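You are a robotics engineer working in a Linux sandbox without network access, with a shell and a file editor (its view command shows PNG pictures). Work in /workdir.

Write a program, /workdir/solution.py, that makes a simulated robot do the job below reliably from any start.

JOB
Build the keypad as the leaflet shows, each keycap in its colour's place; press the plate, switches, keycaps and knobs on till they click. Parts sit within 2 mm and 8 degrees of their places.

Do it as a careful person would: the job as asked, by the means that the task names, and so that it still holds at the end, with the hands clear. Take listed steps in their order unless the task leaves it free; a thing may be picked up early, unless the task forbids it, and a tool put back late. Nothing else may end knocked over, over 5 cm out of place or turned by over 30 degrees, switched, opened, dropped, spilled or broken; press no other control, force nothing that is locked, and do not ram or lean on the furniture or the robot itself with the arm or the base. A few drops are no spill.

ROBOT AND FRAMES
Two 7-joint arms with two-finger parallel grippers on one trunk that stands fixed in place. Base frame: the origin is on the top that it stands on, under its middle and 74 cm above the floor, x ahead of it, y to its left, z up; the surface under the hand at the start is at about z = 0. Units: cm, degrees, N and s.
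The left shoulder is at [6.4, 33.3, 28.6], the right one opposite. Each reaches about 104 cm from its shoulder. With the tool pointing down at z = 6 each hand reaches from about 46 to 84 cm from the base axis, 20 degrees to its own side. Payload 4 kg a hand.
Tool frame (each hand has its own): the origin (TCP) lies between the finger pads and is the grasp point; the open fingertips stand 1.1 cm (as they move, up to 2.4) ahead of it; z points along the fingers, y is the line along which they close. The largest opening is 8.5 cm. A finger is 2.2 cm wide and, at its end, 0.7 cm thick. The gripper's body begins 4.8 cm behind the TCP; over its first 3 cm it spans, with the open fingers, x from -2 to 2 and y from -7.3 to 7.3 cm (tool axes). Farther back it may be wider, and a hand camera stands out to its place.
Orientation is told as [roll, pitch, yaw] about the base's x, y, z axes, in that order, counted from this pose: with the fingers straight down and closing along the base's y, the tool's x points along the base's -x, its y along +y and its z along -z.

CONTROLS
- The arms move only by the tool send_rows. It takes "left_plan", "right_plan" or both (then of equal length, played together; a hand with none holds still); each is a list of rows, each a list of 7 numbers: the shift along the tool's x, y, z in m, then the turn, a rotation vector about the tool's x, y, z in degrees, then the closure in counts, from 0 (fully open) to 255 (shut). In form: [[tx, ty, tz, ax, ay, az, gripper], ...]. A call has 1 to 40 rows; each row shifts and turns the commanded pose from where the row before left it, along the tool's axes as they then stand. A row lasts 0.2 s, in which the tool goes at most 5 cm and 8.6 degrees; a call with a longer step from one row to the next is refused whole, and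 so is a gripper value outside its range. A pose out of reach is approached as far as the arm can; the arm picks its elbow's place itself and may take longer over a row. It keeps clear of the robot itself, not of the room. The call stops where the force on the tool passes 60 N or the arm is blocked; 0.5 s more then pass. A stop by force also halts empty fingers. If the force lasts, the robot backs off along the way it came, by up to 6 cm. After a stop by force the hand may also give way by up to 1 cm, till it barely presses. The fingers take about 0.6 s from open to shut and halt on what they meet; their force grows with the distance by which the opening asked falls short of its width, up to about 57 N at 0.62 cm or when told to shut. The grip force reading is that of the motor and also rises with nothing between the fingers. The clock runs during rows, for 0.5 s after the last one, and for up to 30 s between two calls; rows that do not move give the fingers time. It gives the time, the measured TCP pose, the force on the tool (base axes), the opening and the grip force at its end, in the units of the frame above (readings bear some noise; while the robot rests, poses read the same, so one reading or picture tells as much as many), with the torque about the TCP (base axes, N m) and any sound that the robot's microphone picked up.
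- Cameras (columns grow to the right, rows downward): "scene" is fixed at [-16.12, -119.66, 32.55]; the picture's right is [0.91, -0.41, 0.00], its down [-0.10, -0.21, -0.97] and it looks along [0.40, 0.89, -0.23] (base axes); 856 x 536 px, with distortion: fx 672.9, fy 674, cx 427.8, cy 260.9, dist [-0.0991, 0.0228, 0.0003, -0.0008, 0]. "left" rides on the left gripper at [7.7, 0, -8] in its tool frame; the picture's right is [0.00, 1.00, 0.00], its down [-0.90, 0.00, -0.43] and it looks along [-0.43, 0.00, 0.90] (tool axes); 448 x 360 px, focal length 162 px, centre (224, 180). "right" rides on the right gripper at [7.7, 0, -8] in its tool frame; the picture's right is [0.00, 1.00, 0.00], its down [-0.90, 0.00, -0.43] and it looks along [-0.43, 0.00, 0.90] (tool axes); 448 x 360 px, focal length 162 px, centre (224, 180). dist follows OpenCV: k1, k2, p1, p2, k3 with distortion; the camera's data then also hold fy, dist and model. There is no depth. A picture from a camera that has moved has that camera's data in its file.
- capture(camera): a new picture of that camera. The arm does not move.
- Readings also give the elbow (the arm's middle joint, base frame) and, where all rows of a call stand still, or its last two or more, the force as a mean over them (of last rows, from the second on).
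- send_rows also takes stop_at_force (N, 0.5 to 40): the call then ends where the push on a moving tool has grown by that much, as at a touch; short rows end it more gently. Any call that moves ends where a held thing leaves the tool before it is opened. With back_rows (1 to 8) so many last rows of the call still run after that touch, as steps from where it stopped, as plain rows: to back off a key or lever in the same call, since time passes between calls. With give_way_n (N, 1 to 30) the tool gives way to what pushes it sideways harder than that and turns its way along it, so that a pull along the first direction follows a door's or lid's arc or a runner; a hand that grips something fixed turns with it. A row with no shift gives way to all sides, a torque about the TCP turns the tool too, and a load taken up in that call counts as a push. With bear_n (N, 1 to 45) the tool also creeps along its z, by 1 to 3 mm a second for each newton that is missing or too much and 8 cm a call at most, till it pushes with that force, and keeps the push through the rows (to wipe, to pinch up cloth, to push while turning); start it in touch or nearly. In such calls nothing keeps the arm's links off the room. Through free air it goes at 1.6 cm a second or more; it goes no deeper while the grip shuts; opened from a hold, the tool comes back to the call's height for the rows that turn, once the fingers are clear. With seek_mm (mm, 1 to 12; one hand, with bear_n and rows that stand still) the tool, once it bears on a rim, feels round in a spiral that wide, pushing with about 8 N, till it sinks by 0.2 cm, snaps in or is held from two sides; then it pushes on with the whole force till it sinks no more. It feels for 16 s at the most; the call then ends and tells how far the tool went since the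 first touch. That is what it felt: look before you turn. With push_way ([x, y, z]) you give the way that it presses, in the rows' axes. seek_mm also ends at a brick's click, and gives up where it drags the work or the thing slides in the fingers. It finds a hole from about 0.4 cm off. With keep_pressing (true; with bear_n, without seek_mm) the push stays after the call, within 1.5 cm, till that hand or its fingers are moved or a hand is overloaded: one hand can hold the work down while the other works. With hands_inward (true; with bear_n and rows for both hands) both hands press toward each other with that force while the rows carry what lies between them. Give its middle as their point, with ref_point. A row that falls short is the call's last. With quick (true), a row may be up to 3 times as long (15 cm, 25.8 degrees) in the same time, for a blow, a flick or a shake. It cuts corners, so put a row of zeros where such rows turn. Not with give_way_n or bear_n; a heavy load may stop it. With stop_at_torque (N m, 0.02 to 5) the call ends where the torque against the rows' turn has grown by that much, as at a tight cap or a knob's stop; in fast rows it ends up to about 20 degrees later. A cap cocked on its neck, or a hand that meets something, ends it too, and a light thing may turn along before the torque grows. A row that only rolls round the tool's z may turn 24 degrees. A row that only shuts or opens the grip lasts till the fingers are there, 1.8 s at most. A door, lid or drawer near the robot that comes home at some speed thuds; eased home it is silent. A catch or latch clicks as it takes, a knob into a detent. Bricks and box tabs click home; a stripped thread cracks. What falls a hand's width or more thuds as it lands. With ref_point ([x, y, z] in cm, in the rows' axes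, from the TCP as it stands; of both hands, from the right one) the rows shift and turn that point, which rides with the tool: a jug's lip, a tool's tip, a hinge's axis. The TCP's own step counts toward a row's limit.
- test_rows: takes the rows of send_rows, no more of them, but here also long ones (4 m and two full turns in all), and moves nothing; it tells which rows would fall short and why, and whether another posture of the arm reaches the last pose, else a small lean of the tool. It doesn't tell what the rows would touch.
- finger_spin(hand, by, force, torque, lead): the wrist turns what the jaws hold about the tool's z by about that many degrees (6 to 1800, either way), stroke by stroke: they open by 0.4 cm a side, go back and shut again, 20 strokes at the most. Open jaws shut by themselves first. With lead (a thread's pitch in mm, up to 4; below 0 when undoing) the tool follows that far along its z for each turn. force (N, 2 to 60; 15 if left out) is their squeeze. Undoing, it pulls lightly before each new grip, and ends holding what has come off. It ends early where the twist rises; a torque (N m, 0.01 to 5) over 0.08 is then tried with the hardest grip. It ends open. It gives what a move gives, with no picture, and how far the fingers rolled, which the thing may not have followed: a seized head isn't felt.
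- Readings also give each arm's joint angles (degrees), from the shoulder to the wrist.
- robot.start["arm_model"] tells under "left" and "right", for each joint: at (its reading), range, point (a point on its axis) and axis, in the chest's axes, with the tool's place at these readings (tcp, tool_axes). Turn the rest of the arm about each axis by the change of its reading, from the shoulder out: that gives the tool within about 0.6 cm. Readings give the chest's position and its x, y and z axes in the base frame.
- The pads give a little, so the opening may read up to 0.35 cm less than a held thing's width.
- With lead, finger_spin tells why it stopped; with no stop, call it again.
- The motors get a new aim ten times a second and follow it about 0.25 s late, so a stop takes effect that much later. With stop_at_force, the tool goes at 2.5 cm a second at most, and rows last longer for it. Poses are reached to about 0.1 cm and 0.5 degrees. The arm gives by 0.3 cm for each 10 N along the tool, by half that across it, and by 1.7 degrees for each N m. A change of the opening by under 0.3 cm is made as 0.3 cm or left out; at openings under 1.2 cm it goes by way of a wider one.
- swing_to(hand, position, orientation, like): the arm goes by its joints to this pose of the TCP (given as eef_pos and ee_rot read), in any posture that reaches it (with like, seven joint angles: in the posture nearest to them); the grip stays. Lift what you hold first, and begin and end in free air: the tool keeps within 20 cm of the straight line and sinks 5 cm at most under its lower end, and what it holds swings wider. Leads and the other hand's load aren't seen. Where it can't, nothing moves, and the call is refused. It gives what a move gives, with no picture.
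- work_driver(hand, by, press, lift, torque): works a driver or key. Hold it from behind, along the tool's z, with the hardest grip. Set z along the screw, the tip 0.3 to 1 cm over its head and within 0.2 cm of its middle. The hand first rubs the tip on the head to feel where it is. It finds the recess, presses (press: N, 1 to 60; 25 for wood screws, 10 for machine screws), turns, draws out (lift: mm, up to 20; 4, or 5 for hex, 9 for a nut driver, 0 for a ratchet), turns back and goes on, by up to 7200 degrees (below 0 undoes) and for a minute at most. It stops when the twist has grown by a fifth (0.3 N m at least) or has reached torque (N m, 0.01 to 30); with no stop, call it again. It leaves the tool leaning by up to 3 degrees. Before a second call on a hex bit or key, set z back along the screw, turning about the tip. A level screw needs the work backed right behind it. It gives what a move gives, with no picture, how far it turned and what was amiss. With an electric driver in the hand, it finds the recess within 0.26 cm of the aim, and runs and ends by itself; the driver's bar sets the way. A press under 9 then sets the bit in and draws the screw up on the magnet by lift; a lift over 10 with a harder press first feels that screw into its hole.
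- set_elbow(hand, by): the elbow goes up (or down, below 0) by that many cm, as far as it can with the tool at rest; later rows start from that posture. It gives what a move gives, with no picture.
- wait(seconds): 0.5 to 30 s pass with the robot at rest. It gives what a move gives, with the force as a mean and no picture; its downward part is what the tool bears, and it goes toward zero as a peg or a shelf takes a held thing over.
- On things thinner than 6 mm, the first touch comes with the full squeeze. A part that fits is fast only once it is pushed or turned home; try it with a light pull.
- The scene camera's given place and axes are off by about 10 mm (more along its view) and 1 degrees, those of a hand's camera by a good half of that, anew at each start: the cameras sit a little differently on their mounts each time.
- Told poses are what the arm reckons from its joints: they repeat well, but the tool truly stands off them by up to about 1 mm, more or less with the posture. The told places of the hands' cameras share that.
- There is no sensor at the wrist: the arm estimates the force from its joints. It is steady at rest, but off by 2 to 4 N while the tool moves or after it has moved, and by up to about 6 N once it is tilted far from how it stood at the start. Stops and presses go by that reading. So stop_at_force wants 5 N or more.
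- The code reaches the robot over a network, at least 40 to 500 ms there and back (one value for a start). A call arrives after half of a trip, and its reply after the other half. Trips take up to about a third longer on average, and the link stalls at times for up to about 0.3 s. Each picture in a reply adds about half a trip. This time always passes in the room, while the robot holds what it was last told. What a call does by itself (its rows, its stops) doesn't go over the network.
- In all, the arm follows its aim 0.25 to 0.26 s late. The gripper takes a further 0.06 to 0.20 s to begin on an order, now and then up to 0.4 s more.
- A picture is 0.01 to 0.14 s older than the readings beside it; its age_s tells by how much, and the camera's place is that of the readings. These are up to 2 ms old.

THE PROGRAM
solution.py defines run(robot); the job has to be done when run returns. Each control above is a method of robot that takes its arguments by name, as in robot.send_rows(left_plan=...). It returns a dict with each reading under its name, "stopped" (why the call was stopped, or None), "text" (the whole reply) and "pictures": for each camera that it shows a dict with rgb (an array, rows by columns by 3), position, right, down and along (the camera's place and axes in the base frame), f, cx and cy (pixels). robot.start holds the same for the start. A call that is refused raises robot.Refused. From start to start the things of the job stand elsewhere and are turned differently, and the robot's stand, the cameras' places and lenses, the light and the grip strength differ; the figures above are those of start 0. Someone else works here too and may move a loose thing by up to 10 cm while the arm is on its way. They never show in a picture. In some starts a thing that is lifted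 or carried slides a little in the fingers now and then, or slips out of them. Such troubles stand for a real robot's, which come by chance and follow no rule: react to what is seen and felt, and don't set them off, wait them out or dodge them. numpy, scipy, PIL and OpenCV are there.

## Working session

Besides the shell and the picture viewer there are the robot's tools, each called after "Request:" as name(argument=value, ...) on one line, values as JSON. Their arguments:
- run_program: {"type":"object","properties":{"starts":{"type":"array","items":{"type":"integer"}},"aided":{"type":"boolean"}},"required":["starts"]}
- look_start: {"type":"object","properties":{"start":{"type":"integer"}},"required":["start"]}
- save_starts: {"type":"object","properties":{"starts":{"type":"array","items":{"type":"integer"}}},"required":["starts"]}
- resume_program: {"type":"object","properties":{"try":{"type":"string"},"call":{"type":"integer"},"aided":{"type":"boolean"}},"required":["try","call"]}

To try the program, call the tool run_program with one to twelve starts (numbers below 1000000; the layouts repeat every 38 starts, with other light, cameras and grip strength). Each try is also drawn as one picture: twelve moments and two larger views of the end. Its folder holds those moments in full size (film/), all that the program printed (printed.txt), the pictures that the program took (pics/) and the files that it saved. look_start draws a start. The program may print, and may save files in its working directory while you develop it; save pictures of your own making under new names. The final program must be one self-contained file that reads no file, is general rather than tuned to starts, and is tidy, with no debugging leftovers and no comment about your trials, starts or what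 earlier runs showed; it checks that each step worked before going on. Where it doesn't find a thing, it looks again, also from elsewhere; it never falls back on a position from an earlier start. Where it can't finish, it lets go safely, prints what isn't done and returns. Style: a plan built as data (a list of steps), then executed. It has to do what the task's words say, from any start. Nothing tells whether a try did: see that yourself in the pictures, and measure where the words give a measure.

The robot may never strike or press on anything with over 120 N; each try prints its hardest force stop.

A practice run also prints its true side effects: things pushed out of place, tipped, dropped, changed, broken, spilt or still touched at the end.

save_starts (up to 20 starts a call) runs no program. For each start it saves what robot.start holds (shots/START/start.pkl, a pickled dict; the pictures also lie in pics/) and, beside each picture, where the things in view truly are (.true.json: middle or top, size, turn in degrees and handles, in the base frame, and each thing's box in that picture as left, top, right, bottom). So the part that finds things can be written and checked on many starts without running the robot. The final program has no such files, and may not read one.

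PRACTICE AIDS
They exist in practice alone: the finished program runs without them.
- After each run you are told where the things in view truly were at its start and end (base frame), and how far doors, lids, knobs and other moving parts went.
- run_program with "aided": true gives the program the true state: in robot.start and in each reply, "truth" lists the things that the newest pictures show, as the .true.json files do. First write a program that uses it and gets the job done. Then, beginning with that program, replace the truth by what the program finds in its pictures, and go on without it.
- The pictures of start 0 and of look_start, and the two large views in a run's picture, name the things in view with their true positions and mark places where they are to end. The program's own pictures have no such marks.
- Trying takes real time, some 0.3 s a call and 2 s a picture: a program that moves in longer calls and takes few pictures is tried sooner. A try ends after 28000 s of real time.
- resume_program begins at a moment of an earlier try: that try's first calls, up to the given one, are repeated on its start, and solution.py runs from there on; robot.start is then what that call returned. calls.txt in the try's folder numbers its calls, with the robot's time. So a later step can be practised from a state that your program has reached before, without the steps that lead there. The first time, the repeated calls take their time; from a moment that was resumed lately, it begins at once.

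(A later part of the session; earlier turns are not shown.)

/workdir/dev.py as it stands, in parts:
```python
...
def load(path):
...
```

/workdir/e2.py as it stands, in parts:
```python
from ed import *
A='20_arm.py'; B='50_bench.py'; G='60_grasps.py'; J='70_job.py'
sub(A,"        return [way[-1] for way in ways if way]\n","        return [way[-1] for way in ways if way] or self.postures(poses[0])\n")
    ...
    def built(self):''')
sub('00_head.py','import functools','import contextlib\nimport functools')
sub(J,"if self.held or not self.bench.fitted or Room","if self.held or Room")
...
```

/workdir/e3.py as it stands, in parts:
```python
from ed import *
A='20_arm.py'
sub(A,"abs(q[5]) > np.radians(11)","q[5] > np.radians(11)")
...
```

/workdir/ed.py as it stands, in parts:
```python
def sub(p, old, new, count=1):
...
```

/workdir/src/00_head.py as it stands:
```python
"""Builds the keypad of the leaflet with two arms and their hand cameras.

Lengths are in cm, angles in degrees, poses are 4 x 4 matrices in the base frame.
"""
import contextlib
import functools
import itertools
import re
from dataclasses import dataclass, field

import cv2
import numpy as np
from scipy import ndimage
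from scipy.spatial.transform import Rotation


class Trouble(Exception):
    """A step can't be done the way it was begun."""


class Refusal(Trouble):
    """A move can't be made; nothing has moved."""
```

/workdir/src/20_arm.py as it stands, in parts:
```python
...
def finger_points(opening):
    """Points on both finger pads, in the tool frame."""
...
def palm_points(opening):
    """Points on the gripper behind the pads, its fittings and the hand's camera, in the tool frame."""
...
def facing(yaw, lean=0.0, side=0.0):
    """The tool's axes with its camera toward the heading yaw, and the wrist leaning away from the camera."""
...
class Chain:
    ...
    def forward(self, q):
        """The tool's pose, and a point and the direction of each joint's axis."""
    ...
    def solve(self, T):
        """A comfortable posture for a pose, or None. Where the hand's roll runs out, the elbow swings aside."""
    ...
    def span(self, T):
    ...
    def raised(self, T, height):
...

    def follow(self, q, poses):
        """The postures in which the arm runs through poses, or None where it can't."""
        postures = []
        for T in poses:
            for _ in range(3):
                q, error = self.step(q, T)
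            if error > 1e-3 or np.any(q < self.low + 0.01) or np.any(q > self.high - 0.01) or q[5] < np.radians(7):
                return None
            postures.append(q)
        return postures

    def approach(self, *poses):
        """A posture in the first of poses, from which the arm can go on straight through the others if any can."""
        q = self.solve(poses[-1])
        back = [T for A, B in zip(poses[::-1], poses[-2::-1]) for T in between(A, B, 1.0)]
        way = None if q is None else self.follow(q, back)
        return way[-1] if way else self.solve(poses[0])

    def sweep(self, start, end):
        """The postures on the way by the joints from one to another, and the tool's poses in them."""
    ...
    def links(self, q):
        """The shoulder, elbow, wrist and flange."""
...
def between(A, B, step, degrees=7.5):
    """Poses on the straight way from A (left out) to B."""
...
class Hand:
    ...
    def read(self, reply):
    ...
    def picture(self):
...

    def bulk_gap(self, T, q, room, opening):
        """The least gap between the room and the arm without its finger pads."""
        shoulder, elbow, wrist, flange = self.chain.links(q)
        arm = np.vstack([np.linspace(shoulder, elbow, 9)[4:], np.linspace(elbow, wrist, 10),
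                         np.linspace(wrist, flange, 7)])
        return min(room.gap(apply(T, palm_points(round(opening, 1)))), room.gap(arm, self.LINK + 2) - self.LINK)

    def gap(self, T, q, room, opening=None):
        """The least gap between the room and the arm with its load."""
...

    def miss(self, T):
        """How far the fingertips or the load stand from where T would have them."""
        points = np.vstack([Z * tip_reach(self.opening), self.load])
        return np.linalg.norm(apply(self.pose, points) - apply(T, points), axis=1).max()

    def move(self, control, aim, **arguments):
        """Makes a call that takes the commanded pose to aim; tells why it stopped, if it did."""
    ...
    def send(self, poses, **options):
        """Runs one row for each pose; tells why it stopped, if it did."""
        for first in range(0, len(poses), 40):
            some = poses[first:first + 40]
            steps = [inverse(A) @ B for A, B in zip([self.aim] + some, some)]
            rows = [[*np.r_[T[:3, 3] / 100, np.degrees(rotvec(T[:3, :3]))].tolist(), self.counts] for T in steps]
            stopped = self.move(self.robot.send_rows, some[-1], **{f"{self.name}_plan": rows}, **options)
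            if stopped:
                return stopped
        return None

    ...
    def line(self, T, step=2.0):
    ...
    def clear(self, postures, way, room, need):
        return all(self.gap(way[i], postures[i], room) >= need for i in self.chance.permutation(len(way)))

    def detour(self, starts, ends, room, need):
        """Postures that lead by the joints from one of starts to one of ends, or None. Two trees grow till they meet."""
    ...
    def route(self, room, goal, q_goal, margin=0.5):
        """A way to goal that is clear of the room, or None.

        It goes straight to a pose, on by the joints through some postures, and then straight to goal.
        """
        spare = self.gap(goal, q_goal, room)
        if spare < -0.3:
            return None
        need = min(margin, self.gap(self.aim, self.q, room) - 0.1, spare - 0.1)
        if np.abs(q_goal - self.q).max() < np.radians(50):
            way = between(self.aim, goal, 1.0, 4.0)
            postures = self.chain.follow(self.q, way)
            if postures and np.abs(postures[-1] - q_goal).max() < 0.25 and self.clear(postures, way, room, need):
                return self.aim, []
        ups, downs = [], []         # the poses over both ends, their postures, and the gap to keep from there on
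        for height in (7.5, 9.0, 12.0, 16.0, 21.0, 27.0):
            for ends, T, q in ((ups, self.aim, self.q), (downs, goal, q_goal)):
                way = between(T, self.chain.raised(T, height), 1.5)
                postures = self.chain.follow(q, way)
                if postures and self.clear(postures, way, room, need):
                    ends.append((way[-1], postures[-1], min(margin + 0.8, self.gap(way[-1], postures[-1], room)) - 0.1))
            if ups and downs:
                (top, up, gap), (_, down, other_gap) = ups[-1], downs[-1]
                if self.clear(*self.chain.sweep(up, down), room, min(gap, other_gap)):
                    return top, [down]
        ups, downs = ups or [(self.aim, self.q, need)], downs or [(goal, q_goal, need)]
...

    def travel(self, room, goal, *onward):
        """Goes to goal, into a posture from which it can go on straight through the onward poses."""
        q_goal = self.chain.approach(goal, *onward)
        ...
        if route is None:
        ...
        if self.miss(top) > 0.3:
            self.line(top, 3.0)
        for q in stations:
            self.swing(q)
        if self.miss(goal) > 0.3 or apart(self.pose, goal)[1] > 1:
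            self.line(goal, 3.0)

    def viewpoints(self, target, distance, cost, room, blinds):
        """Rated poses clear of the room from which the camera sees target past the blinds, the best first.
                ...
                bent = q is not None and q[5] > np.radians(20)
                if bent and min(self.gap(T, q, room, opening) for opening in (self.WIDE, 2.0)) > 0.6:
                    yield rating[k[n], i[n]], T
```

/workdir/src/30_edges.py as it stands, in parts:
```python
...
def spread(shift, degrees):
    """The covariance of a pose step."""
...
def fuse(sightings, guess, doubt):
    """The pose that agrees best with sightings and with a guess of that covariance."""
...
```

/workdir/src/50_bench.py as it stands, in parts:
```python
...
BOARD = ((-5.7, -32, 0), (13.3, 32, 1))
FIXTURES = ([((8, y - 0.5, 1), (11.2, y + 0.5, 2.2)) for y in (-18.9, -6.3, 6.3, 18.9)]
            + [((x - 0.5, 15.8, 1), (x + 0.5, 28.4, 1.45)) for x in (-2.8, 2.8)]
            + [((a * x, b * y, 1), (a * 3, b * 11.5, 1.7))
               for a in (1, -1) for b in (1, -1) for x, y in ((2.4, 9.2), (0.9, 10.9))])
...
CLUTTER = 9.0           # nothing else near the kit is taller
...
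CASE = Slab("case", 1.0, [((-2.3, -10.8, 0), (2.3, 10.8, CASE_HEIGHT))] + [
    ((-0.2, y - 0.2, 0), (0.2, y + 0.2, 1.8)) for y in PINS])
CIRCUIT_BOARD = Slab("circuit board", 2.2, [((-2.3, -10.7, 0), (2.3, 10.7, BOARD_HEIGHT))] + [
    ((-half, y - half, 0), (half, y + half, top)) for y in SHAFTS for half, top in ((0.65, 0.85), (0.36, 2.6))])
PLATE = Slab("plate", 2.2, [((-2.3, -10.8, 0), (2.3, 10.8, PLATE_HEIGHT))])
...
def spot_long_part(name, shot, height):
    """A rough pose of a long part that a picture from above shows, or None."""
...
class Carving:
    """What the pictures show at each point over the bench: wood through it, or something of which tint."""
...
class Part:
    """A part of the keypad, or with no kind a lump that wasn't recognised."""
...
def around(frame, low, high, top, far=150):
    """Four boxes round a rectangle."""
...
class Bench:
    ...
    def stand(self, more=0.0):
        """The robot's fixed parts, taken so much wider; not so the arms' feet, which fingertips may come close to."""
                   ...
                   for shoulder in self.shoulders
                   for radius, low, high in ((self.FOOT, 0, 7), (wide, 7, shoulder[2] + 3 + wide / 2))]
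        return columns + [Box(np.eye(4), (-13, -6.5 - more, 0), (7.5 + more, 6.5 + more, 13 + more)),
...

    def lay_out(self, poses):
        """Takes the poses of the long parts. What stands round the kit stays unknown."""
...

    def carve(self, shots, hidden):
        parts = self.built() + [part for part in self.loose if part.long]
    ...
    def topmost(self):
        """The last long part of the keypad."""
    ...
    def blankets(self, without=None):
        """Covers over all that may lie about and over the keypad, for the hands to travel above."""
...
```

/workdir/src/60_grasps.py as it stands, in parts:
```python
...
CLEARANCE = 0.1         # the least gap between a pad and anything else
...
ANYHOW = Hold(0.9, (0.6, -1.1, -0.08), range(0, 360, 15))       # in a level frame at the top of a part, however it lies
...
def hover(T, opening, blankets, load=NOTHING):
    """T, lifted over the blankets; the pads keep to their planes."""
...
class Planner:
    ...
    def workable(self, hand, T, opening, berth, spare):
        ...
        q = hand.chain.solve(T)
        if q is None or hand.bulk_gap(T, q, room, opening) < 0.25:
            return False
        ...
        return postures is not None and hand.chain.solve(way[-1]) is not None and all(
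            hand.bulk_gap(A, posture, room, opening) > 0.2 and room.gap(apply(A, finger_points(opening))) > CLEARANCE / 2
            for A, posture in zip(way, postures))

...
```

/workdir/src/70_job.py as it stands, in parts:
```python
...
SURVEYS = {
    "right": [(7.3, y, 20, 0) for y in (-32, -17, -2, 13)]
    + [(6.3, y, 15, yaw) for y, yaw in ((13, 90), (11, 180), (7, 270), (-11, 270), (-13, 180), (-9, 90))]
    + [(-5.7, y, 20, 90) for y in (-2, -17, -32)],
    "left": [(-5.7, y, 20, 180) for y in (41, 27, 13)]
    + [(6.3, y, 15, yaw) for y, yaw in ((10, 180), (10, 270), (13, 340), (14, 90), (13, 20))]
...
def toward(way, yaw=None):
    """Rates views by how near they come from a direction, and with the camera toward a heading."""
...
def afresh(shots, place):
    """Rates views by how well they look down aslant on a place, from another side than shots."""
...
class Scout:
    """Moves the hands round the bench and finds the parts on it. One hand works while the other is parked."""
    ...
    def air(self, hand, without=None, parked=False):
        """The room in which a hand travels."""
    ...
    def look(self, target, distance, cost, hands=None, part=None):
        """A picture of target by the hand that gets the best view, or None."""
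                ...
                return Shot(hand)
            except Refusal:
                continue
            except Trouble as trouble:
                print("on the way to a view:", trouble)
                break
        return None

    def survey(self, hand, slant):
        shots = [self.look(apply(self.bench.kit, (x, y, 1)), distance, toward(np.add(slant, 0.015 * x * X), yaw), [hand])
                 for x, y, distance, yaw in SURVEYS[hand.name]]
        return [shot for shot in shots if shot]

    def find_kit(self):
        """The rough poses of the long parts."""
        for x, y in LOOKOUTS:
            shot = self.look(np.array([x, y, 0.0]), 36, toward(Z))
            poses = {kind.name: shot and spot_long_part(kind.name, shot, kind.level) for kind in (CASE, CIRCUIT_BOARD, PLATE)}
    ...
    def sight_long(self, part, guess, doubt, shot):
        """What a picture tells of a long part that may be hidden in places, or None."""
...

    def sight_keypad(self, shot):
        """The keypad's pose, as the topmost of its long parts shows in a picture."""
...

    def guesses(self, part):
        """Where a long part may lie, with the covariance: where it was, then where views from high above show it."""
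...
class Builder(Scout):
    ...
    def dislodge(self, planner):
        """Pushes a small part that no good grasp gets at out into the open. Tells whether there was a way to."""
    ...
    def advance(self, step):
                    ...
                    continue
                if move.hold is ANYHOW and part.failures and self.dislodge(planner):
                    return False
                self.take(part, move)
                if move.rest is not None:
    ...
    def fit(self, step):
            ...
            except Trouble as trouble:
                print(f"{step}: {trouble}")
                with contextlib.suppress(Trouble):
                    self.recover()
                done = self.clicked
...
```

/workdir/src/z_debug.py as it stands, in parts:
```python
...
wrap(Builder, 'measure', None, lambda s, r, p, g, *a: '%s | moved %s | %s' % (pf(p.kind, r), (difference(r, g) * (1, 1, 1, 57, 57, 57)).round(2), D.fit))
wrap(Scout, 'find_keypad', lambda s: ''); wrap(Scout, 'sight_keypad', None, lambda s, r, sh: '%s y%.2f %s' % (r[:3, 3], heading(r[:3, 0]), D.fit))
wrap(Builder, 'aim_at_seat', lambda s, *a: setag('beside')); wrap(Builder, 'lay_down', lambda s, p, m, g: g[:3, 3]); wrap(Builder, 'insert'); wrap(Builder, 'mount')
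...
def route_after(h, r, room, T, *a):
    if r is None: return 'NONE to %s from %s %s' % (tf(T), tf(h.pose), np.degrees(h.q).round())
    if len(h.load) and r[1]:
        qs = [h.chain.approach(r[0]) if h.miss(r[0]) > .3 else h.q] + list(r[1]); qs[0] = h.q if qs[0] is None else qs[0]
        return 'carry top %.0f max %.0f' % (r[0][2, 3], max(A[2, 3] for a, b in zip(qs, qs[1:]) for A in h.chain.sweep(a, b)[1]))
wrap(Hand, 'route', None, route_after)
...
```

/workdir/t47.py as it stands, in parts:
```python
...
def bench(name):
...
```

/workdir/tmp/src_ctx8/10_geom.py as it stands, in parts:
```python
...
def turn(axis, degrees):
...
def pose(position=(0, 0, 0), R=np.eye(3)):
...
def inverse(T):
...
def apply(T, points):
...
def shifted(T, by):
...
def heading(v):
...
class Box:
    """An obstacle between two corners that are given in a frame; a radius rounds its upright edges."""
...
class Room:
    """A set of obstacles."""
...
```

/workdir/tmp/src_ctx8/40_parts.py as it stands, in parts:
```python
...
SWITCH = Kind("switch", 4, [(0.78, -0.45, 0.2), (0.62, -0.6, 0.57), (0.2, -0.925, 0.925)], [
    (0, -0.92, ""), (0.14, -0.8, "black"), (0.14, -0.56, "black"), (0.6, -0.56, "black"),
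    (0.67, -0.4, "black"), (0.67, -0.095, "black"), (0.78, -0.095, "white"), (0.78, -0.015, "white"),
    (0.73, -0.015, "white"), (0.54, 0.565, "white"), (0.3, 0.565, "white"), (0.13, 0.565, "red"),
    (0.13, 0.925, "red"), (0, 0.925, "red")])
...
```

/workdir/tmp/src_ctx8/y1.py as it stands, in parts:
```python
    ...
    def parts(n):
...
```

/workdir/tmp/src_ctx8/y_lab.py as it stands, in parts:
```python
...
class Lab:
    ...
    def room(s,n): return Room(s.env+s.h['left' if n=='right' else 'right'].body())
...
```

```bash
cd /workdir && cat > t58.py <<'EOF'
from t47 import *
r,shots,sc,foot,T=bench('031_start31'); b=sc.bench
b.loose=[]; b.fitted+=[Part(CIRCUIT_BOARD,None,pose((0,0,1.2))),Part(PLATE,None,pose((0,0,1.4)))]
hand=sc.hands[1]; sc.hands.reverse()
other=sc.hands[1]; other.q=other.chain.solve(other.park); other.pose=other.aim=other.park
for d in r.S:
    if 355<d['call']<380: print(d['call'],d['cam'],d['pose'][:3,3],heading(d['pose'][:3,0]).round(),np.degrees(np.arcsin(d['pose'][2,:2])).round())
G=pose((27.91,-12.71,3.75),facing(90,-40)); H=hover(G,2.4,Room(b.blankets()))
hand.q=hand.chain.approach(H,G); hand.pose=hand.aim=H; hand.opening=2.4
print(H[:3,3],np.degrees(hand.q).round(),hand.chain.span(H))
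place=np.array([27.91,-14.14,1.79]); part=Part(SWITCH,None,pose(place,turn(Z,90)@turn(Y,31))); b.loose=[part]
blinds=Room(b.blinds(part).things+b.clutter)
for rating,V in itertools.islice(hand.viewpoints(place,12,afresh([],place),sc.air(hand,parked=True),blinds),3):
    q=hand.chain.approach(V); rt=hand.route(sc.air(hand),V,q)
    print('view',V[:3,3],heading(V[:3,0]).round(),np.degrees(np.arcsin(V[2,:2])).round(),np.degrees(q).round())
    print(' top',rt[0][:3,3],[np.degrees(s).round() for s in rt[1]])
    for s in rt[1][:1]:
        P,W=hand.chain.sweep(hand.q,s)
        print(np.array([[*A[:3,3],hand.gap(A,p,sc.air(hand))] for A,p in zip(W,P)])[::4].T)
EOF
./py t58.py
```

```text
Traceback (most recent call last):
  File "/workdir/t58.py", line 2, in <module>
    r,shots,sc,foot,T=bench('031_start31'); b=sc.bench
                      ~~~~~^^^^^^^^^^^^^^^
  File "/workdir/t47.py", line 4, in bench
    r=Run(name); L=open(r.dir+'/log.txt').read()
  File "/workdir/d2.py", line 11, in __init__
    assert len(P)==len(s.S),(len(P),len(s.S))
           ^^^^^^^^^^^^^^^^
AssertionError: (487, 486)
```

```bash
cd /workdir && sed -i 's/assert len(P)==len(s.S)/assert 0<=len(P)-len(s.S)<=1/' d2.py && ./py t58.py
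```

```text
360 left [ 12.96 -16.63   6.2 ] -12.0 [27. -0.]
375 left [ 32.24 -22.55   7.49] 75.0 [-25.  -0.]
377 left [ 19.96 -19.33   7.42] 75.0 [-25.  -0.]
379 left [ 29.45 -12.63  12.91] 45.0 [-12.  -0.]
[ 27.91 -12.71   6.15] [  48.   41.   -2.  128. -129.   31.  -13.] 33.88450672076342
view [ 27.01 -17.5    7.62] 75.0 [-25.   0.] [ 57.  39.   0. 105. -46.  26. -92.]
 top [ 27.91 -12.71   7.5 ] [array([ 57.,  39.,   0., 105., -46.,  26., -92.])]
[[ 27.91  26.49  25.3   24.45  24.    23.98  24.42  25.31  26.62]
 [-12.71 -14.1  -15.08 -15.74 -16.16 -16.44 -16.68 -16.96 -17.37]
 [  6.15   6.6    6.89   7.06   7.12   7.14   7.16   7.27   7.53]
 [  0.6    0.98   1.22   1.33   1.36   1.36   1.4    1.54   1.86]]
view [ 19.94 -19.3    7.42] 75.0 [-25.   0.] [ 66.  38.   0. 109. -50.  20. -96.]
 top [ 27.91 -12.71   7.5 ] [array([ 66.,  38.,   0., 109., -50.,  20., -96.])]
[[ 27.91  25.66  23.7   22.1   20.89  20.09  19.68  19.59  19.78]
 [-12.71 -13.98 -14.89 -15.53 -16.03 -16.51 -17.05 -17.77 -18.72]
 [  6.15   6.37   6.48   6.52   6.52   6.54   6.62   6.83   7.22]
 [  0.6    0.73   0.77   0.75   0.72   0.73   0.83   1.08   1.53]]
view [ 32.23 -22.59   7.42] 75.0 [-25.   0.] [  55.   46.    0.   90.  -36.   33. -101.]
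 top [ 27.91 -12.71   7.5 ] [array([  55.,   46.,    0.,   90.,  -36.,   33., -101.])]
[[ 27.91  27.18  26.52  26.05  25.88  26.08  26.72  27.85  29.49  31.62]
 [-12.71 -15.08 -16.96 -18.42 -19.52 -20.34 -20.95 -21.46 -21.93 -22.45]
 [  6.15   6.8    7.27   7.56   7.68   7.65   7.52   7.39   7.32   7.43]
 [  0.6    1.2    1.63   1.88   1.95   1.89   1.75   1.61   1.58   1.76]]
```

```bash
cd /workdir && cp solution.py tmp/sol_031.py && cat > solution.py <<'EOF'
def run(robot):
    s = robot.start
    print({k: s[k] for k in s if k.startswith('left_')})
    print(s['arm_model']['left']['range'])
EOF
```

```text
(no output)
```

Request:
resume_program(try="031_start31", call=371, aided=true)

```text
start 31: the program ran to its end; ended at 822 s after 0 calls; force stops 0; side effects: none; picture: runs/032_start31/film.png
truly, at the start (base frame, cm): keypad circuit board middle [31.3, -30.4, 3.5], turned -90.0 degrees; switch plate middle [31.3, -55.6, 2.5], turned -90.0 degrees; key switch middle [17.0, -40.6, 1.9], turned -27.0 degrees; key switch middle [37.2, -13.5, 0.7], turned -167.0 degrees; key switch middle [32.6, -7.8, 0.9], turned 82.0 degrees; key switch middle [17.1, -29.2, 1.9], turned -154.0 degrees; key switch middle [16.6, -13.2, 1.9], turned -155.0 degrees; square keycap middle [15.3, -76.9, 0.6], turned -170.0 degrees; square keycap middle [26.5, -41.7, 1.6], turned 93.0 degrees; square keycap middle [20.0, -63.3, 1.6], turned 6.0 degrees; square keycap middle [21.2, -56.4, 1.6], turned -146.0 degrees; square keycap middle [28.7, -32.5, 1.6], turned 157.0 degrees; square keycap middle [35.0, -78.4, 0.6], turned 98.0 degrees; encoder knob middle [21.0, -27.2, 1.9], turned 38.0 degrees; encoder knob middle [32.9, -74.2, 1.9], turned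 -40.0 degrees; keypad leaflet middle [45.9, -41.9, 13.3], turned -90.0 degrees
truly, at the end (base frame, cm): keypad circuit board middle [21.7, -43.1, 3.5], turned -90.0 degrees; switch plate middle [21.7, -43.0, 2.6], turned -90.0 degrees; key switch middle [27.9, -13.9, 1.8], turned -177.0 degrees; key switch middle [21.7, -44.1, 3.0], turned 0.0 degrees; key switch middle [21.7, -46.2, 3.2], turned 90.0 degrees; key switch middle [21.7, -37.8, 3.0], turned -90.0 degrees; key switch middle [21.7, -42.0, 3.0], turned -90.0 degrees; key switch middle [21.7, -39.9, 3.0], turned 180.0 degrees; square keycap middle [15.3, -76.9, 0.6], turned -170.0 degrees; square keycap middle [26.5, -41.7, 1.6], turned 93.0 degrees; square keycap middle [20.0, -63.3, 1.6], turned 6.0 degrees; square keycap middle [21.2, -56.4, 1.6], turned -146.0 degrees; square keycap middle [28.7, -32.5, 1.6], turned 157.0 degrees; square keycap middle [35.0, -78.4, 0.6], turned 98.0 degrees; encoder knob middle [21.0, -27.2, 1.9], turned 38.0 degrees; encoder knob middle [32.9, -74.2, 1.9], turned -40.0 degrees
{'left_eef_pos': [27.85, -12.77, 6.16], 'left_ee_rot': [0.5, -40.4, -90.2], 'left_wrist_force': [-0.6, 1.3, -1.5], 'left_ft_torque': [-0.19, 0.06, -0.07], 'left_width': 2.36, 'left_grip_force': 0.1, 'left_joint angles': [8.8, 64.4, -63.9, 126.6, -47.4, -30.8, -75.7], 'left_elbow': [43.41, 28.09, 47.29]}
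[[-175.0, 175.0], [-126.0, 126.0], [-175.0, 175.0], [2.0, 145.0], [-175.0, 175.0], [-117.0, 117.0], [-175.0, 175.0]]
```

```bash
cd /workdir && ./lgs 031_start31 'switch at -3.2' 200 200 | tail -22; diff <(head -371 runs/031_start31/calls.txt) <(head -371 runs/032_start31/calls.txt) | head -5; ls runs/032_start31
```

```text
 601 1451.7 take right open 2.6 [31.9 -43.61 4.1 ] y90 l9 s1 -> [22.32 -51.1 5.2 ] y89 l40 s0 SEAT
 604 1458.6 measure = [31.94 -44.13 1.8 ] t31 y90 err [-0.06 -0.03 0. ] t31 y180.0 | moved [0.02 -0.03 0. 0.21 0.1 0.54] | gains [2.3 1.7] 
 606 1462.5 feel = False off [0.01 0.01 0.02] F [-1. 2.4 0.6] w 2.60 
 608 1465.1 take = opening 1.55 
 610 1467.1 measure = [26.78 -50.44 6.52] t2 y88 err [-0.02 0.06 -0.08] t1 y178.0 | moved [0. 0.03 -0.01 1.38 -0.27 -0.42] | gains [1.9 0.8] 
 610 1467.1 sight_keypad = [22.49 -45.09 1.02] y-1.29 match 0.98 
 613 1474.0 feel = True off [0.01 -0.01 0.27] F [1. 2.1 1.1] w 1.55 
 617 1478.1 sight_keypad = [22.5 -45.07 1.03] y-1.25 match 1.00 
 617 1478.1 measure = [22.42 -50.33 3.19] t3 y91 err [0.02 0.07 -0.01] t0 y179.0 | moved [0.04 0. 0. -0.89 -2.59 2.65] | gains [2.8 2.2] 
 617 1478.1 press_with_fingertips 
 621 1485.4 feel = True off [-0.01 -0.06 0.29] F [-0.1 0.9 3.5] w 0.00 
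 622 1487.3 ! send_rows heard: snap
 622 1487.3 bear = 10 {} tip [22.39 -49.56 4. ] F [0.8 1.7 9.2] w 0.00 
 623 1489.3 bear = 3.0666666666666664 {} tip [22.38 -49.56 4.04] F [1.3 0.2 2.5] w 0.00 
 624 1490.6 fit =========== green keycap at +5.2
 634 1513.2 search_round search [15.31 -76.86 0.56]
 644 1531.7 take_stock = kn[21 -27 1] purple[28 -33 92] yellow[26 -42 0] blue[21 -56 1] kn[33 -74 1] red[20 -63 1] orange[35 -78 1] kn[22 -29 1] kn[32 -27 91] purple[30 -35 1] kn[21 -18 22] kn[24 -35 
 644 1531.7 inspect = False right [15.31 -76.86 0.56] t1 y10 err [0.01 0.04 -0.05] t0 y-170.0 (46s)
 650 1569.1 inspect = True right [15.29 -76.83 0.55] t0 y-170 err [-0.01 0.07 -0.06] t0 y-170.0 
 650 1569.1 take right open 2.9 [15.22 -76.41 2.81] y-80 l25 s0 -> [22.6 -40.25 6.34] y89 l25 s0 SEAT
 656 1584.9 measure = [15.32 -76.83 0.55] t1 y-80 err [0.02 0.07 -0.06] t0 y-170.0 | moved [0.02 -0. -0. 0.28 0.96 0.05] | gains [3. 2.7] 
 658 1589.6 feel = True off [0.03 0.06 0.82] F [0.1 2.4 3.8] w 2.85 
281,285c281,285
< 281 606.3 s swing_to
< 282 610.1 s swing_to
< 283 614.0 s swing_to
< 284 615.1 s send_rows
calls.txt
film
film.png
printed.txt
solution.py
```

```bash
cd /workdir && awk '$1>=300 && $1<=345' runs/031_start31/log.txt | cut -c1-200 | tail -24; paste runs/031_start31/calls.txt runs/032_start31/calls.txt | sed -n '279,284p;338,344p;364,371p'
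```

```text
 307  685.1     feel = False off [ 0.01 -0.04  0.06] F [-0.6 -0.7  2.2] w 1.55 
 307  685.1     let_go let go
 309  687.7    inspect inspect switch [ 31.91 -15.14   1.79]
 316  700.2    inspect = True left [ 31.91 -15.41   1.8 ] t30 y179 TRUE err [ 0.01 -0.01 -0.  ] t31 y89.0 
 316  700.2    take right open 2.6 [ 31.92 -14.31   3.77] y89 l-15 s0 -> [ 21.61 -46.27   5.23] y90 l15 s0 SEAT
 319  711.0       detour = 3 
 323  719.7     measure = [ 31.91 -15.39   1.8 ] t31 y89 TRUE err [ 0.01  0.01 -0.  ] t31 y89.0 | moved [ 0.    0.02 -0.   -0.51  0.53  0.04] | gains [3.  1.8] 
 325  724.0     feel = False off [ 0.02 -0.04  0.04] F [-0.2  1.2 -1.3] w 2.60 
 327  726.9    take = opening 1.55 
 327  726.9      aim_at_seat beside
 327  726.9         detour = 3 
 327  726.9        route = carry top 12 max 16 
 332  737.9       measure = [ 26.08 -46.2    6.46] t2 y89 TRUE err [-0.02  0.1  -0.03] t1 y90.0 | moved [ 0.01  0.02 -0.08  0.12 -1.9  -1.03] | gains [1.7 1. ] 
 332  737.9       sight_keypad = [ 21.69 -42.99   1.01] y0.01 match 1.00 
 335  744.9       ! send_rows stopped in row 13 (right hand): the force on the tool changed by as much as was asked; the commanded pose now 
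 335  744.9      feel = True off [ 0.01 -0.01  0.25] F [0.6 0.7 0.6] w 1.55 
 335  744.9     let_go let go
 339  748.8     sight_keypad = [ 21.69 -42.97   1.02] y-0.05 match 1.00 
 339  748.8     measure = [ 21.69 -46.16   3.19] t8 y91 TRUE err [-0.01  0.04 -0.  ] t0 y90.0 | moved [ 0.   -0.02  0.01 -7.51  1.44  1.13] | gains [3.  2.2] 
 339  748.8    press_with_fingertips 
 343  755.6      ! send_rows stopped in row 9 (right hand): the force on the tool changed by as much as was asked; the commanded pose now l heard: snap
 343  755.6     feel = True off [ 0.02 -0.06  0.26] F [-0.3  1.6  0.3] w 0.00 
 344  756.9  fit =========== switch at -5.2
 344  756.9    inspect inspect switch [ 14.03 -17.     0.72]
279 599.5 s send_rows	279 599.5 s send_rows
280 600.7 s send_rows	280 600.7 s send_rows
281 606.3 s swing_to	281 606.1 s swing_to
282 610.1 s swing_to	282 609.5 s swing_to
283 614.0 s swing_to	283 613.4 s swing_to
284 615.1 s send_rows	284 614.6 s send_rows
338 748.8 s send_rows	338 749.0 s send_rows
339 749.1 s capture	339 749.3 s capture
340 750.7 s send_rows	340 750.9 s send_rows
341 751.9 s send_rows	341 752.1 s send_rows
342 753.0 s send_rows	342 753.2 s send_rows
343 755.6 s send_rows	343 755.7 s send_rows
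344 756.9 s send_rows	344 757.0 s send_rows
364 803.5 s send_rows	364 804.1 s send_rows
365 805.7 s send_rows	365 806.2 s send_rows
366 809.1 s swing_to	366 809.7 s swing_to
367 812.6 s swing_to	367 813.2 s swing_to
368 815.1 s send_rows	368 815.7 s send_rows
369 817.9 s send_rows	369 818.5 s send_rows
370 819.1 s send_rows	370 820.2 s send_rows
371 820.6 s send_rows	371 821.7 s send_rows
```

```bash
cd /workdir && cat >> t58.py <<'EOF'
print('flipped')
hand.q=np.radians([8.8, 64.4, -63.9, 126.6, -47.4, -30.8, -75.7]); print(hand.chain.forward(hand.q)[0][:3,3])
for rating,V in itertools.islice(hand.viewpoints(place,12,afresh([],place),sc.air(hand,parked=True),blinds),3):
    q=hand.chain.approach(V); rt=hand.route(sc.air(hand),V,q)
    print('view',V[:3,3],np.degrees(q).round())
    print(' top',rt[0][:3,3],[np.degrees(s).round() for s in rt[1]])
    for s in rt[1][:1]:
        P,W=hand.chain.sweep(hand.q,s)
        print(np.array([[*A[:3,3],hand.gap(A,p,sc.air(hand))] for A,p in zip(W,P)])[::3].T)
print('descent')
q=hand.chain.approach(H,G)
way=between(H,hand.chain.raised(H,21),1.5); P=hand.chain.follow(q,way)
print(np.degrees(P).round(), way[-1][:3,3])
EOF
./py t58.py | sed -n '/flipped/,$p'
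```

```text
flipped
[ 27.9  -12.76   6.13]
view [ 27.01 -17.5    7.62] [ 57.  39.   0. 105. -46.  26. -92.]
 top [ 27.91 -12.71   6.15] [array([ 57.,  39.,   0., 105., -46.,  26., -92.])]
[[ 27.9   26.56  25.74  25.39  25.42  25.71  26.13  26.56  26.89]
 [-12.76 -13.2  -13.48 -13.73 -14.06 -14.53 -15.17 -15.97 -16.87]
 [  6.13   3.94   2.27   1.19   0.75   0.99   1.92   3.52   5.78]
 [ -2.69  -1.44  -1.5   -1.5   -1.94  -1.7   -1.5   -1.5    0.13]]
view [ 19.94 -19.3    7.42] [ 66.  38.   0. 109. -50.  20. -96.]
 top [ 27.91 -12.71   6.15] [array([ 66.,  38.,   0., 109., -50.,  20., -96.])]
[[ 27.9   25.74  24.15  23.06  22.35  21.88  21.51  21.09  20.49]
 [-12.76 -13.22 -13.52 -13.82 -14.27 -14.95 -15.88 -17.04 -18.37]
 [  6.13   3.82   2.07   0.96   0.52   0.77   1.72   3.35   5.64]
 [ -2.69  -1.47  -1.5   -1.73  -2.18  -1.93  -1.5   -1.5   -0.01]]
view [ 32.23 -22.59   7.42] [  55.   46.    0.   90.  -36.   33. -101.]
 top [ 27.91 -12.71   6.15] [array([  55.,   46.,    0.,   90.,  -36.,   33., -101.])]
[[ 27.9   27.48  27.44  27.75  28.35  29.14  30.05  30.96  31.78]
 [-12.76 -14.34 -15.7  -16.9  -18.02 -19.08 -20.11 -21.1  -22.03]
 [  6.13   4.14   2.55   1.45   0.93   1.06   1.88   3.41   5.64]
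 [ -2.69  -1.46  -1.5   -1.5   -1.77  -1.65  -1.5   -1.5   -0.03]]
descent
[[  47.   38.   -4.  127. -126.   28.  -16.]
 [  45.   36.   -6.  127. -123.   26.  -20.]
 [  43.   34.   -9.  127. -119.   23.  -24.]
 [  41.   32.  -12.  126. -114.   20.  -29.]
 [  38.   30.  -16.  125. -108.   18.  -35.]
 [  35.   28.  -20.  124. -100.   16.  -44.]
 [  32.   26.  -23.  123.  -90.   15.  -54.]
 [  32.   24.  -23.  122.  -79.   15.  -66.]
 [  34.   22.  -20.  121.  -72.   18.  -74.]
 [  36.   20.  -17.  120.  -66.   20.  -81.]] [ 27.91 -12.71  21.  ]
```

```bash
cd /workdir && cat > t59.py <<'EOF'
from d2 import *
class R: start=pickle.load(open('shots/31/start.pkl','rb'))
sc=Scout(R); hand=sc.hands[1]; C=hand.chain
G=pose((27.91,-12.71,3.75),facing(90,-40)); H=shifted(G,2.4*Z)
q=C.approach(H,G); way=between(H,C.raised(H,21),1.5); P=C.follow(q,way)
def free(q,poses,n=3):
    out=[]
    for T in poses:
        for _ in range(n): q,e=C.step(q,T)
        out.append(q)
    return np.degrees(out).round()
for step in (1.5,.3):
  for sw in (0,):
    print(step,free(P[-1],between(way[-1],H,step))[::max(1,int(2.5/step))].astype(int).tolist())
for k in range(4):
    q0=P[-1]+np.radians(np.random.default_rng(k).normal(0,2,7)); q0=np.radians(free(q0,[way[-1]])[0])
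    print(np.degrees(q0).round(),free(q0,between(way[-1],H,1.5))[-1])
EOF
./py t59.py
```

```text
1.5 [[34, 22, -20, 121, -72, 18, -74], [31, 24, -24, 122, -79, 15, -66], [29, 27, -27, 123, -89, 12, -55], [29, 30, -28, 124, -102, 12, -40], [33, 31, -23, 125, -111, 14, -31], [36, 32, -18, 126, -117, 18, -25], [39, 34, -14, 126, -122, 21, -20], [41, 36, -11, 127, -126, 23, -16], [43, 38, -8, 127, -129, 26, -13], [45, 41, -6, 127, -131, 29, -10]]
0.3 [[36, 20, -18, 121, -67, 20, -80], [32, 24, -23, 122, -77, 16, -68], [30, 28, -26, 124, -94, 13, -49], [35, 30, -20, 125, -110, 16, -33], [40, 33, -13, 126, -119, 20, -23], [43, 37, -9, 127, -125, 25, -17], [46, 40, -5, 127, -130, 29, -12]]
[ 37.  19. -15. 120. -67.  21. -81.] [  45.   41.   -5.  127. -131.   29.  -11.]
[ 36.  20. -17. 120. -66.  20. -81.] [  45.   41.   -6.  127. -131.   29.  -10.]
[ 35.  20. -18. 120. -66.  20. -82.] [  45.   41.   -7.  127. -131.   28.   -9.]
[ 37.  19. -15. 120. -67.  21. -81.] [  45.   41.   -5.  127. -131.   29.  -11.]
```

```bash
cd /workdir && cat > tmp/e.py <<'EOF'
from ed import *
sub('50_bench.py', "((self.FOOT, 0, 7), (wide, 7, shoulder", "((self.FOOT, 0, 2.5), (wide, 2.5, shoulder")
sub('00_head.py', '''    """A move can't be made; nothing has moved."""
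''', '''    """A move can't be made; nothing has moved."""


class Bump(Trouble):
    """The arm has met something on its way."""
''')
sub('20_arm.py', '''        if stopped:
            raise Trouble(stopped)
''', '''        if stopped:
            raise (Bump if "force" in stopped else Trouble)(stopped)
''')
between('20_arm.py', '    def follow(self, q, poses):', '    def approach(', '''    def follow(self, q, poses, bend=7):
        """The postures in which the arm runs through poses, or None where it can't with the wrist bent so much."""
        postures, side = [], np.sign(q[5])
        for T in poses:
            for _ in range(3):
                q, error = self.step(q, T)
            if error > 1e-3 or np.any((q < self.low + 0.01) | (q > self.high - 0.01)) or side * q[5] < np.radians(bend):
                return None
            postures.append(q)
        return postures

''')
between('20_arm.py', '    def bulk_gap(', '    def miss(', '''    def gaps(self, T, q, room, opening=None):
        """How far the room is from the finger pads with their load, from the rest of the hand, and from the arm."""
        opening = round(self.opening if opening is None else opening, 1)
        shoulder, elbow, wrist, flange = self.chain.links(q)
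        arm = np.vstack([np.linspace(shoulder, elbow, 9)[4:], np.linspace(elbow, wrist, 10),
                         np.linspace(wrist, flange, 7)])
        return np.array([room.gap(apply(T, np.vstack([finger_points(opening), self.load]))),
                         room.gap(apply(T, palm_points(opening))), room.gap(arm, self.LINK + 2) - self.LINK])

''')
sub('20_arm.py', "return all(self.gap(way[i], postures[i], room) >= need for i", "return all(np.all(self.gaps(way[i], postures[i], room) >= need) for i")
between('20_arm.py', '        spare = self.gap(goal, q_goal, room)', '    def travel(', '''        spare = self.gaps(goal, q_goal, room)
        if spare.min() < -0.3:
            return None
        need = np.minimum(margin, np.minimum(self.gaps(self.aim, self.q, room), spare) - 0.1)
        if np.abs(q_goal - self.q).max() < np.radians(50):
            way = between(self.aim, goal, 1.0, 4.0)
            postures = self.chain.follow(self.q, way)
            if postures and np.abs(postures[-1] - q_goal).max() < 0.25 and self.clear(postures, way, room, need):
                return self.aim, []
        ups, downs = [], []         # the poses over both ends, their postures, and the gaps to keep from there on
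        for height in (7.5, 9.0, 12.0, 16.0, 21.0, 27.0):
            for ends, T, q in ((ups, self.aim, self.q), (downs, goal, q_goal)):
                way = between(T, self.chain.raised(T, height), 1.5)
                postures = self.chain.follow(q, way, min(18, np.degrees(abs(q[5])) - 3))    # lest the wrist flips
                if postures and self.clear(postures, way, room, need):
                    gaps = np.minimum(margin + 0.8, self.gaps(way[-1], postures[-1], room))
                    ends.append((way[-1], postures[-1], gaps - 0.1))
            if ups and downs:
                (top, up, gaps), (_, down, other_gaps) = ups[-1], downs[-1]
                if self.clear(*self.chain.sweep(up, down), room, np.minimum(gaps, other_gaps)):
                    return top, [down]
        both = ups, downs = ups or [(self.aim, self.q, need)], downs or [(goal, q_goal, need)]
        need = np.minimum(*(max((gaps for *_, gaps in ends), key=sum) for ends in both)) - 0.1
        stations = self.detour(*([q for _, q, gaps in ends if np.all(gaps > need)] for ends in both), room, need)
        return stations and (next(top for top, up, _ in ups if up is stations[0]), stations[1:])

''')
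sub('20_arm.py', "if bent and min(self.gap(T, q, room, opening) for opening in (self.WIDE, 2.0)) > 0.6:", "if bent and min(self.gaps(T, q, room, opening).min() for opening in (self.WIDE, 2.0)) > 0.6:")
sub('60_grasps.py', "if q is None or hand.bulk_gap(T, q, room, opening) < 0.25:", "if q is None or hand.gaps(T, q, room, opening)[1:].min() < 0.25:")
sub('60_grasps.py', """            hand.bulk_gap(A, posture, room, opening) > 0.2 and room.gap(apply(A, finger_points(opening))) > CLEARANCE / 2
            for A, posture in zip(way, postures))""", """            np.all(hand.gaps(A, posture, room, opening) > (CLEARANCE / 2, 0.2, 0.2))
            for A, posture in zip(way, postures))""")

# bumps
sub('70_job.py', '''            except Refusal:
                continue
            except Trouble as trouble:
''', '''            except Refusal:
                continue
            except Bump:
                raise
            except Trouble as trouble:
''')
between('70_job.py', '    def survey(self, hand, slant):', '    def find_kit(self):', '''    def survey(self, hand, slant):
        shots = []
        for x, y, distance, yaw in SURVEYS[hand.name]:
            with contextlib.suppress(Bump):
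                cost = toward(np.add(slant, 0.015 * x * X), yaw)
                shots.append(self.look(apply(self.bench.kit, (x, y, 1)), distance, cost, [hand]))
        return [shot for shot in shots if shot]

''')
between('70_job.py', '    def sight_keypad(self, shot):', '    def guesses(', '''    def sight_keypad(self, shot, near=None):
        """The keypad's pose, as the topmost of its long parts shows in a picture."""
        top = self.bench.topmost()
        guess = (self.bench.keypad if near is None else near) @ top.pose
        for doubt in (spread((0.15, 0.15, 0.04), (0.1, 0.2, 0.5)), spread((0.5, 0.5, 0.04), (0.1, 0.2, 1.5))):
            sighting = shot and self.sight_long(top, guess, doubt, shot)
            self.bench.astray = not sighting
            if sighting:
                T = fuse([sighting], guess, doubt) @ inverse(top.pose)
                self.bench.follow_keypad(T)
                return T
        raise Trouble("the keypad isn't where it should be")

    def find_keypad(self):
        """Looks for the keypad from high above, and then from near."""
        top, shot = self.bench.topmost(), self.look(self.bench.keypad[:3, 3], 34, toward(Z))
        T = shot and spot_long_part(top.kind.name, shot, CASE.level + top.place[2])
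        if T is not None and np.linalg.norm((T - self.bench.keypad)[:2, 3]) > 0.7:
            with contextlib.suppress(Trouble):
                return self.sight_keypad(self.look(T[:3, 3], 18, toward(Z)), T @ inverse(top.pose))
        return self.sight_keypad(self.look(apply(self.bench.keypad, 2.5 * Z), 18, toward(Z)))

''')
sub('70_job.py', '''                print(f"{step}: {trouble}")
''', '''                print(f"{step}: {trouble}")
                self.bench.astray |= isinstance(trouble, Bump)
''')
sub('70_job.py', '''                if move.hold is ANYHOW and part.failures and self.dislodge(planner):
                    return False
''', '''                awkward = part.failures or Room(self.bench.stand()).gap(part.place, 3.0) < 3.0
                if move.hold is ANYHOW and awkward and self.dislodge(planner):
                    return False
''')
between('50_bench.py', '    def lay_out(self, poses):', '    def carve(', '''    def set_kit(self):
        """Puts the kit's board under the keypad."""
        self.kit = pose(self.keypad[:3, 3] * (1, 1, 0), turn(Z, heading(self.keypad[:3, 0])))
        self.board, self.fixtures = [Box(self.kit, *BOARD)], [Box(self.kit, *box) for box in FIXTURES]

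    def lay_out(self, poses):
        """Takes the poses of the long parts. What stands round the kit stays unknown."""
        self.keypad = poses[CASE.name]
        self.set_kit()
        self.fitted = [Part(CASE, None, np.eye(4))]
        self.loose = [Part(kind, None, poses[kind.name]) for kind in (CIRCUIT_BOARD, PLATE)]
        self.feet = [self.kit @ pose((BOARD[1][0] - 0.2, y, 0)) for y in (-7.5, 7.5)]
        self.others = [Box(self.kit, (Carving.HIGH[0], -150, 0), (100, 150, 60)), *around(self.kit, *BOARD, CLUTTER)]

    def follow_keypad(self, T):
        """Takes a new pose of the keypad. If that lies beyond its stops, the board has slid with all that is on it."""
        self.keypad, old = pose(np.r_[T[:2, 3], CASE.level], turn(Z, heading(T[:3, 0]))), self.kit
        if np.linalg.norm((T - old)[:2, 3]) > 0.6:
            self.set_kit()
            for part in self.loose:
                if part.place[2] > BOARD[1][2] + 0.3:
                    part.pose = self.kit @ inverse(old) @ part.pose

''')
EOF
./py -c "exec(open('tmp/e.py').read())"; grep -n "bulk_gap\|\.gap(T\|self\.gap(\|hand\.gap(" src/[0-9]*.py src/z_debug.py t25.py; sed -i "s/lambda s, r, sh: '%s y%.2f %s' % (r\[:3, 3\], heading/lambda s, r, *a: '%s y%.2f %s' % (r[:3, 3], heading/" src/z_debug.py; sed -i 's/hand.gap(A,p,sc.air(hand))/hand.gaps(A,p,sc.air(hand))[0]/' t58.py; ./py t58.py | sed -n '/flipped/,/descent/p'
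```

```text
flipped
[ 27.9  -12.76   6.13]
view [ 27.01 -17.5    7.62] [ 57.  39.   0. 105. -46.  26. -92.]
 top [ 27.91 -12.71  12.  ] [array([ 60.,  34.,   5., 103., -42.,  32., -98.])]
[[ 27.9   26.62  25.86  25.53  25.56  25.84  26.23  26.63  26.92  27.03]
 [-12.76 -13.32 -13.7  -14.03 -14.4  -14.85 -15.4  -16.04 -16.71 -17.32]
 [  6.13   4.21   2.79   1.97   1.79   2.28   3.46   5.31   7.8   10.86]
 [  0.58  -1.39  -1.5   -1.5   -1.5   -1.49  -1.5   -0.36   2.     2.  ]]
view [ 19.94 -19.3    7.42] [ 66.  38.   0. 109. -50.  20. -96.]
 top [ 27.91 -12.71  12.  ] [array([  71.,   33.,    7.,  107.,  -45.,   28., -103.])]
[[ 27.9   25.88  24.4   23.38  22.73  22.33  22.02  21.69  21.23  20.54]
 [-12.76 -13.31 -13.67 -14.01 -14.43 -15.   -15.76 -16.68 -17.68 -18.69]
 [  6.13   4.08   2.56   1.63   1.36   1.75   2.82   4.54   6.89   9.79]
 [  0.58  -1.49  -1.5   -1.49  -1.5   -1.5   -1.49  -1.12   1.23   2.  ]]
view [ 32.23 -22.59   7.42] [  55.   46.    0.   90.  -36.   33. -101.]
 top [ 27.91 -12.71  12.  ] [array([  57.,   42.,    3.,   88.,  -34.,   39., -105.])]
[[ 27.9   27.52  27.5   27.79  28.35  29.08  29.9   30.73  31.48  32.07]
 [-12.76 -14.38 -15.79 -17.04 -18.18 -19.23 -20.21 -21.1  -21.86 -22.45]
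 [  6.13   4.47   3.2    2.42   2.21   2.62   3.69   5.43   7.83  10.86]
 [  0.58  -1.13  -1.5   -1.5   -1.5   -1.5   -1.5   -0.27   2.     2.  ]]
descent
```

```bash
cd /workdir && cat > tmp/e.py <<'EOF'
from ed import *
sub('20_arm.py', "                return self.aim, []\n", "                return self.aim, [self.q]\n")
sub('20_arm.py', "                    return top, [down]\n", "                    return top, [up, down]\n")
sub('20_arm.py', "if up is stations[0]), stations[1:])", "if up is stations[0]), stations)")
sub('20_arm.py', """            self.line(top, 3.0)
        for q in stations:
""", """            self.line(top, 3.0)
            if np.abs(self.q - stations[0]).max() > 0.3:
                self.travel(room, goal, *onward)
                return
        for q in stations[1:]:
""")
sub('z_debug.py', """    if len(h.load) and r[1]:
        qs = [h.chain.approach(r[0]) if h.miss(r[0]) > .3 else h.q] + list(r[1]); qs[0] = h.q if qs[0] is None else qs[0]
""", """    if h.q[5] < 0: return 'FLIPPED %s' % np.degrees(h.q).round()
    if len(h.load) and r[1][1:]:
        qs = r[1]
""")
EOF
./py -c "exec(open('tmp/e.py').read())"; for s in 34 35 0 32 1; do grep -B5 "isn't where" runs/031_start$s/log.txt | grep -v "route\|detour" | cut -c1-185 | sed "s/^/$s/; s/  */ /g"; done
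```

```text
34 766 1612.0 take_stock = kn[ 14 -24 89] kn[ 37 -73 90] ?[ 43 -21 0] ?[45 3 0] kn[ 37 -90 141] ?[45 -8 0] ?[42 3 0] ?[ 18 -90 0] 
34 766 1612.0 inspect = False right [ 10.34 -79.72 0.33] t25 y29 TRUE err [ -4.16 -55.41 -0.68] t90 y-90.0 (12s)
34 766 1612.0 inspect inspect knob [ 14.46 -24.27 1.08]
34 774 1642.2 inspect = True right [ 14.61 -24.31 1.05] t93 y90 TRUE err [ 0.12 -0.01 0.05] t90 y-90.0 
34 774 1642.2 take left open 3.0 [ 14.38 -23.73 3.18] y-178 l-8 s-15 -> [ 30.47 -28.62 3.35] y-90 l57 s0 release 28 rest 0
34 781 1675.0 TROUBLE in measure the knob isn't where it should be gains [-1. -0.6]
35 692 1537.2 let_go let go
35 694 1539.7 fit =========== knob at -8.2
35 694 1539.7 inspect inspect knob [ 28.4 -76.03 1.05]
35 703 1561.2 inspect = True right [ 28.4 -76.18 1.03] t90 y1 TRUE err [0. 0.03 0.03] t90 y-179.0 
35 703 1561.2 take right open 3.0 [ 28.41 -76.74 2.95] y-89 l-5 s0 -> [ 29.97 -56.92 3.6 ] y90 l57 s0 release 28 rest 0
35 706 1578.2 TROUBLE in measure the knob isn't where it should be gains [0.1 0.6]
35 706 1578.2 recover 
35 706 1578.2 inspect inspect knob [ 28.4 -76.18 1.03]
35 717 1595.6 inspect = True right [ 28.39 -76.2 1.03] t90 y1 TRUE err [-0.01 0.01 0.03] t90 y-179.0 
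35 717 1595.6 take right open 3.0 [ 28.4 -76.75 2.95] y-89 l-5 s0 -> [ 29.97 -56.92 3.6 ] y90 l57 s0 release 28 rest 0
35 722 1614.3 TROUBLE in measure the knob isn't where it should be gains [-0. 0.6]
0 659 1458.7 let_go let go
0 661 1461.6 fit =========== knob at -8.2
0 661 1461.6 inspect inspect knob [ 23.9 -76.84 1.03]
0 669 1483.2 inspect = True right [ 23.84 -76.87 1.06] t87 y0 TRUE err [-0.06 -0.06 0.06] t90 y-179.0 
0 669 1483.2 take right open 3.0 [ 24.39 -76.98 3.11] y-91 l-2 s15 -> [ 30.01 -68.83 3.39] y-90 l57 s0 release 28 rest 0
0 672 1502.0 TROUBLE in measure the knob isn't where it should be gains [0. 1.4]
32 308 685.2 feel = True off [ 0.01 -0.01 0.21] F [-1.1 1.1 0.1] w 0.00 
32 309 686.5 fit =========== switch at -3.2
32 309 686.5 inspect inspect switch [ 13.97 -25.4 0.77]
32 316 701.4 inspect = True right [ 13.84 -25.45 0.73] t115 y-96 TRUE err [-0.06 -0.05 0.03] t118 y173.0 
32 316 701.4 take left open 2.6 [ 14.22 -25.49 2.84] y174 l25 s-0 -> [ 27.59 -25.55 3.37] y-90 l58 s0 release 82 rest 75
32 321 731.4 TROUBLE in measure the switch isn't where it should be gains [ 1.6 -0.4]
1 706 1431.9 let_go let go
1 708 1434.0 fit =========== orange keycap at -5.2
1 708 1434.0 inspect inspect keycap [ 29.66 -76.76 0.53]
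1 717 1459.2 inspect = True right [ 29.64 -76.76 0.55] t0 y9 TRUE err [-0.06 0.04 -0.06] t0 y-80.0 (5s)
1 717 1459.2 take right open 2.9 [ 29.57 -76.35 2.7 ] y-81 l10 s0 -> [ 21.75 -48.59 6.23] y90 l10 s0 SEAT
1 722 1473.6 TROUBLE in measure the keycap isn't where it should be gains [0.2 1.7]
```

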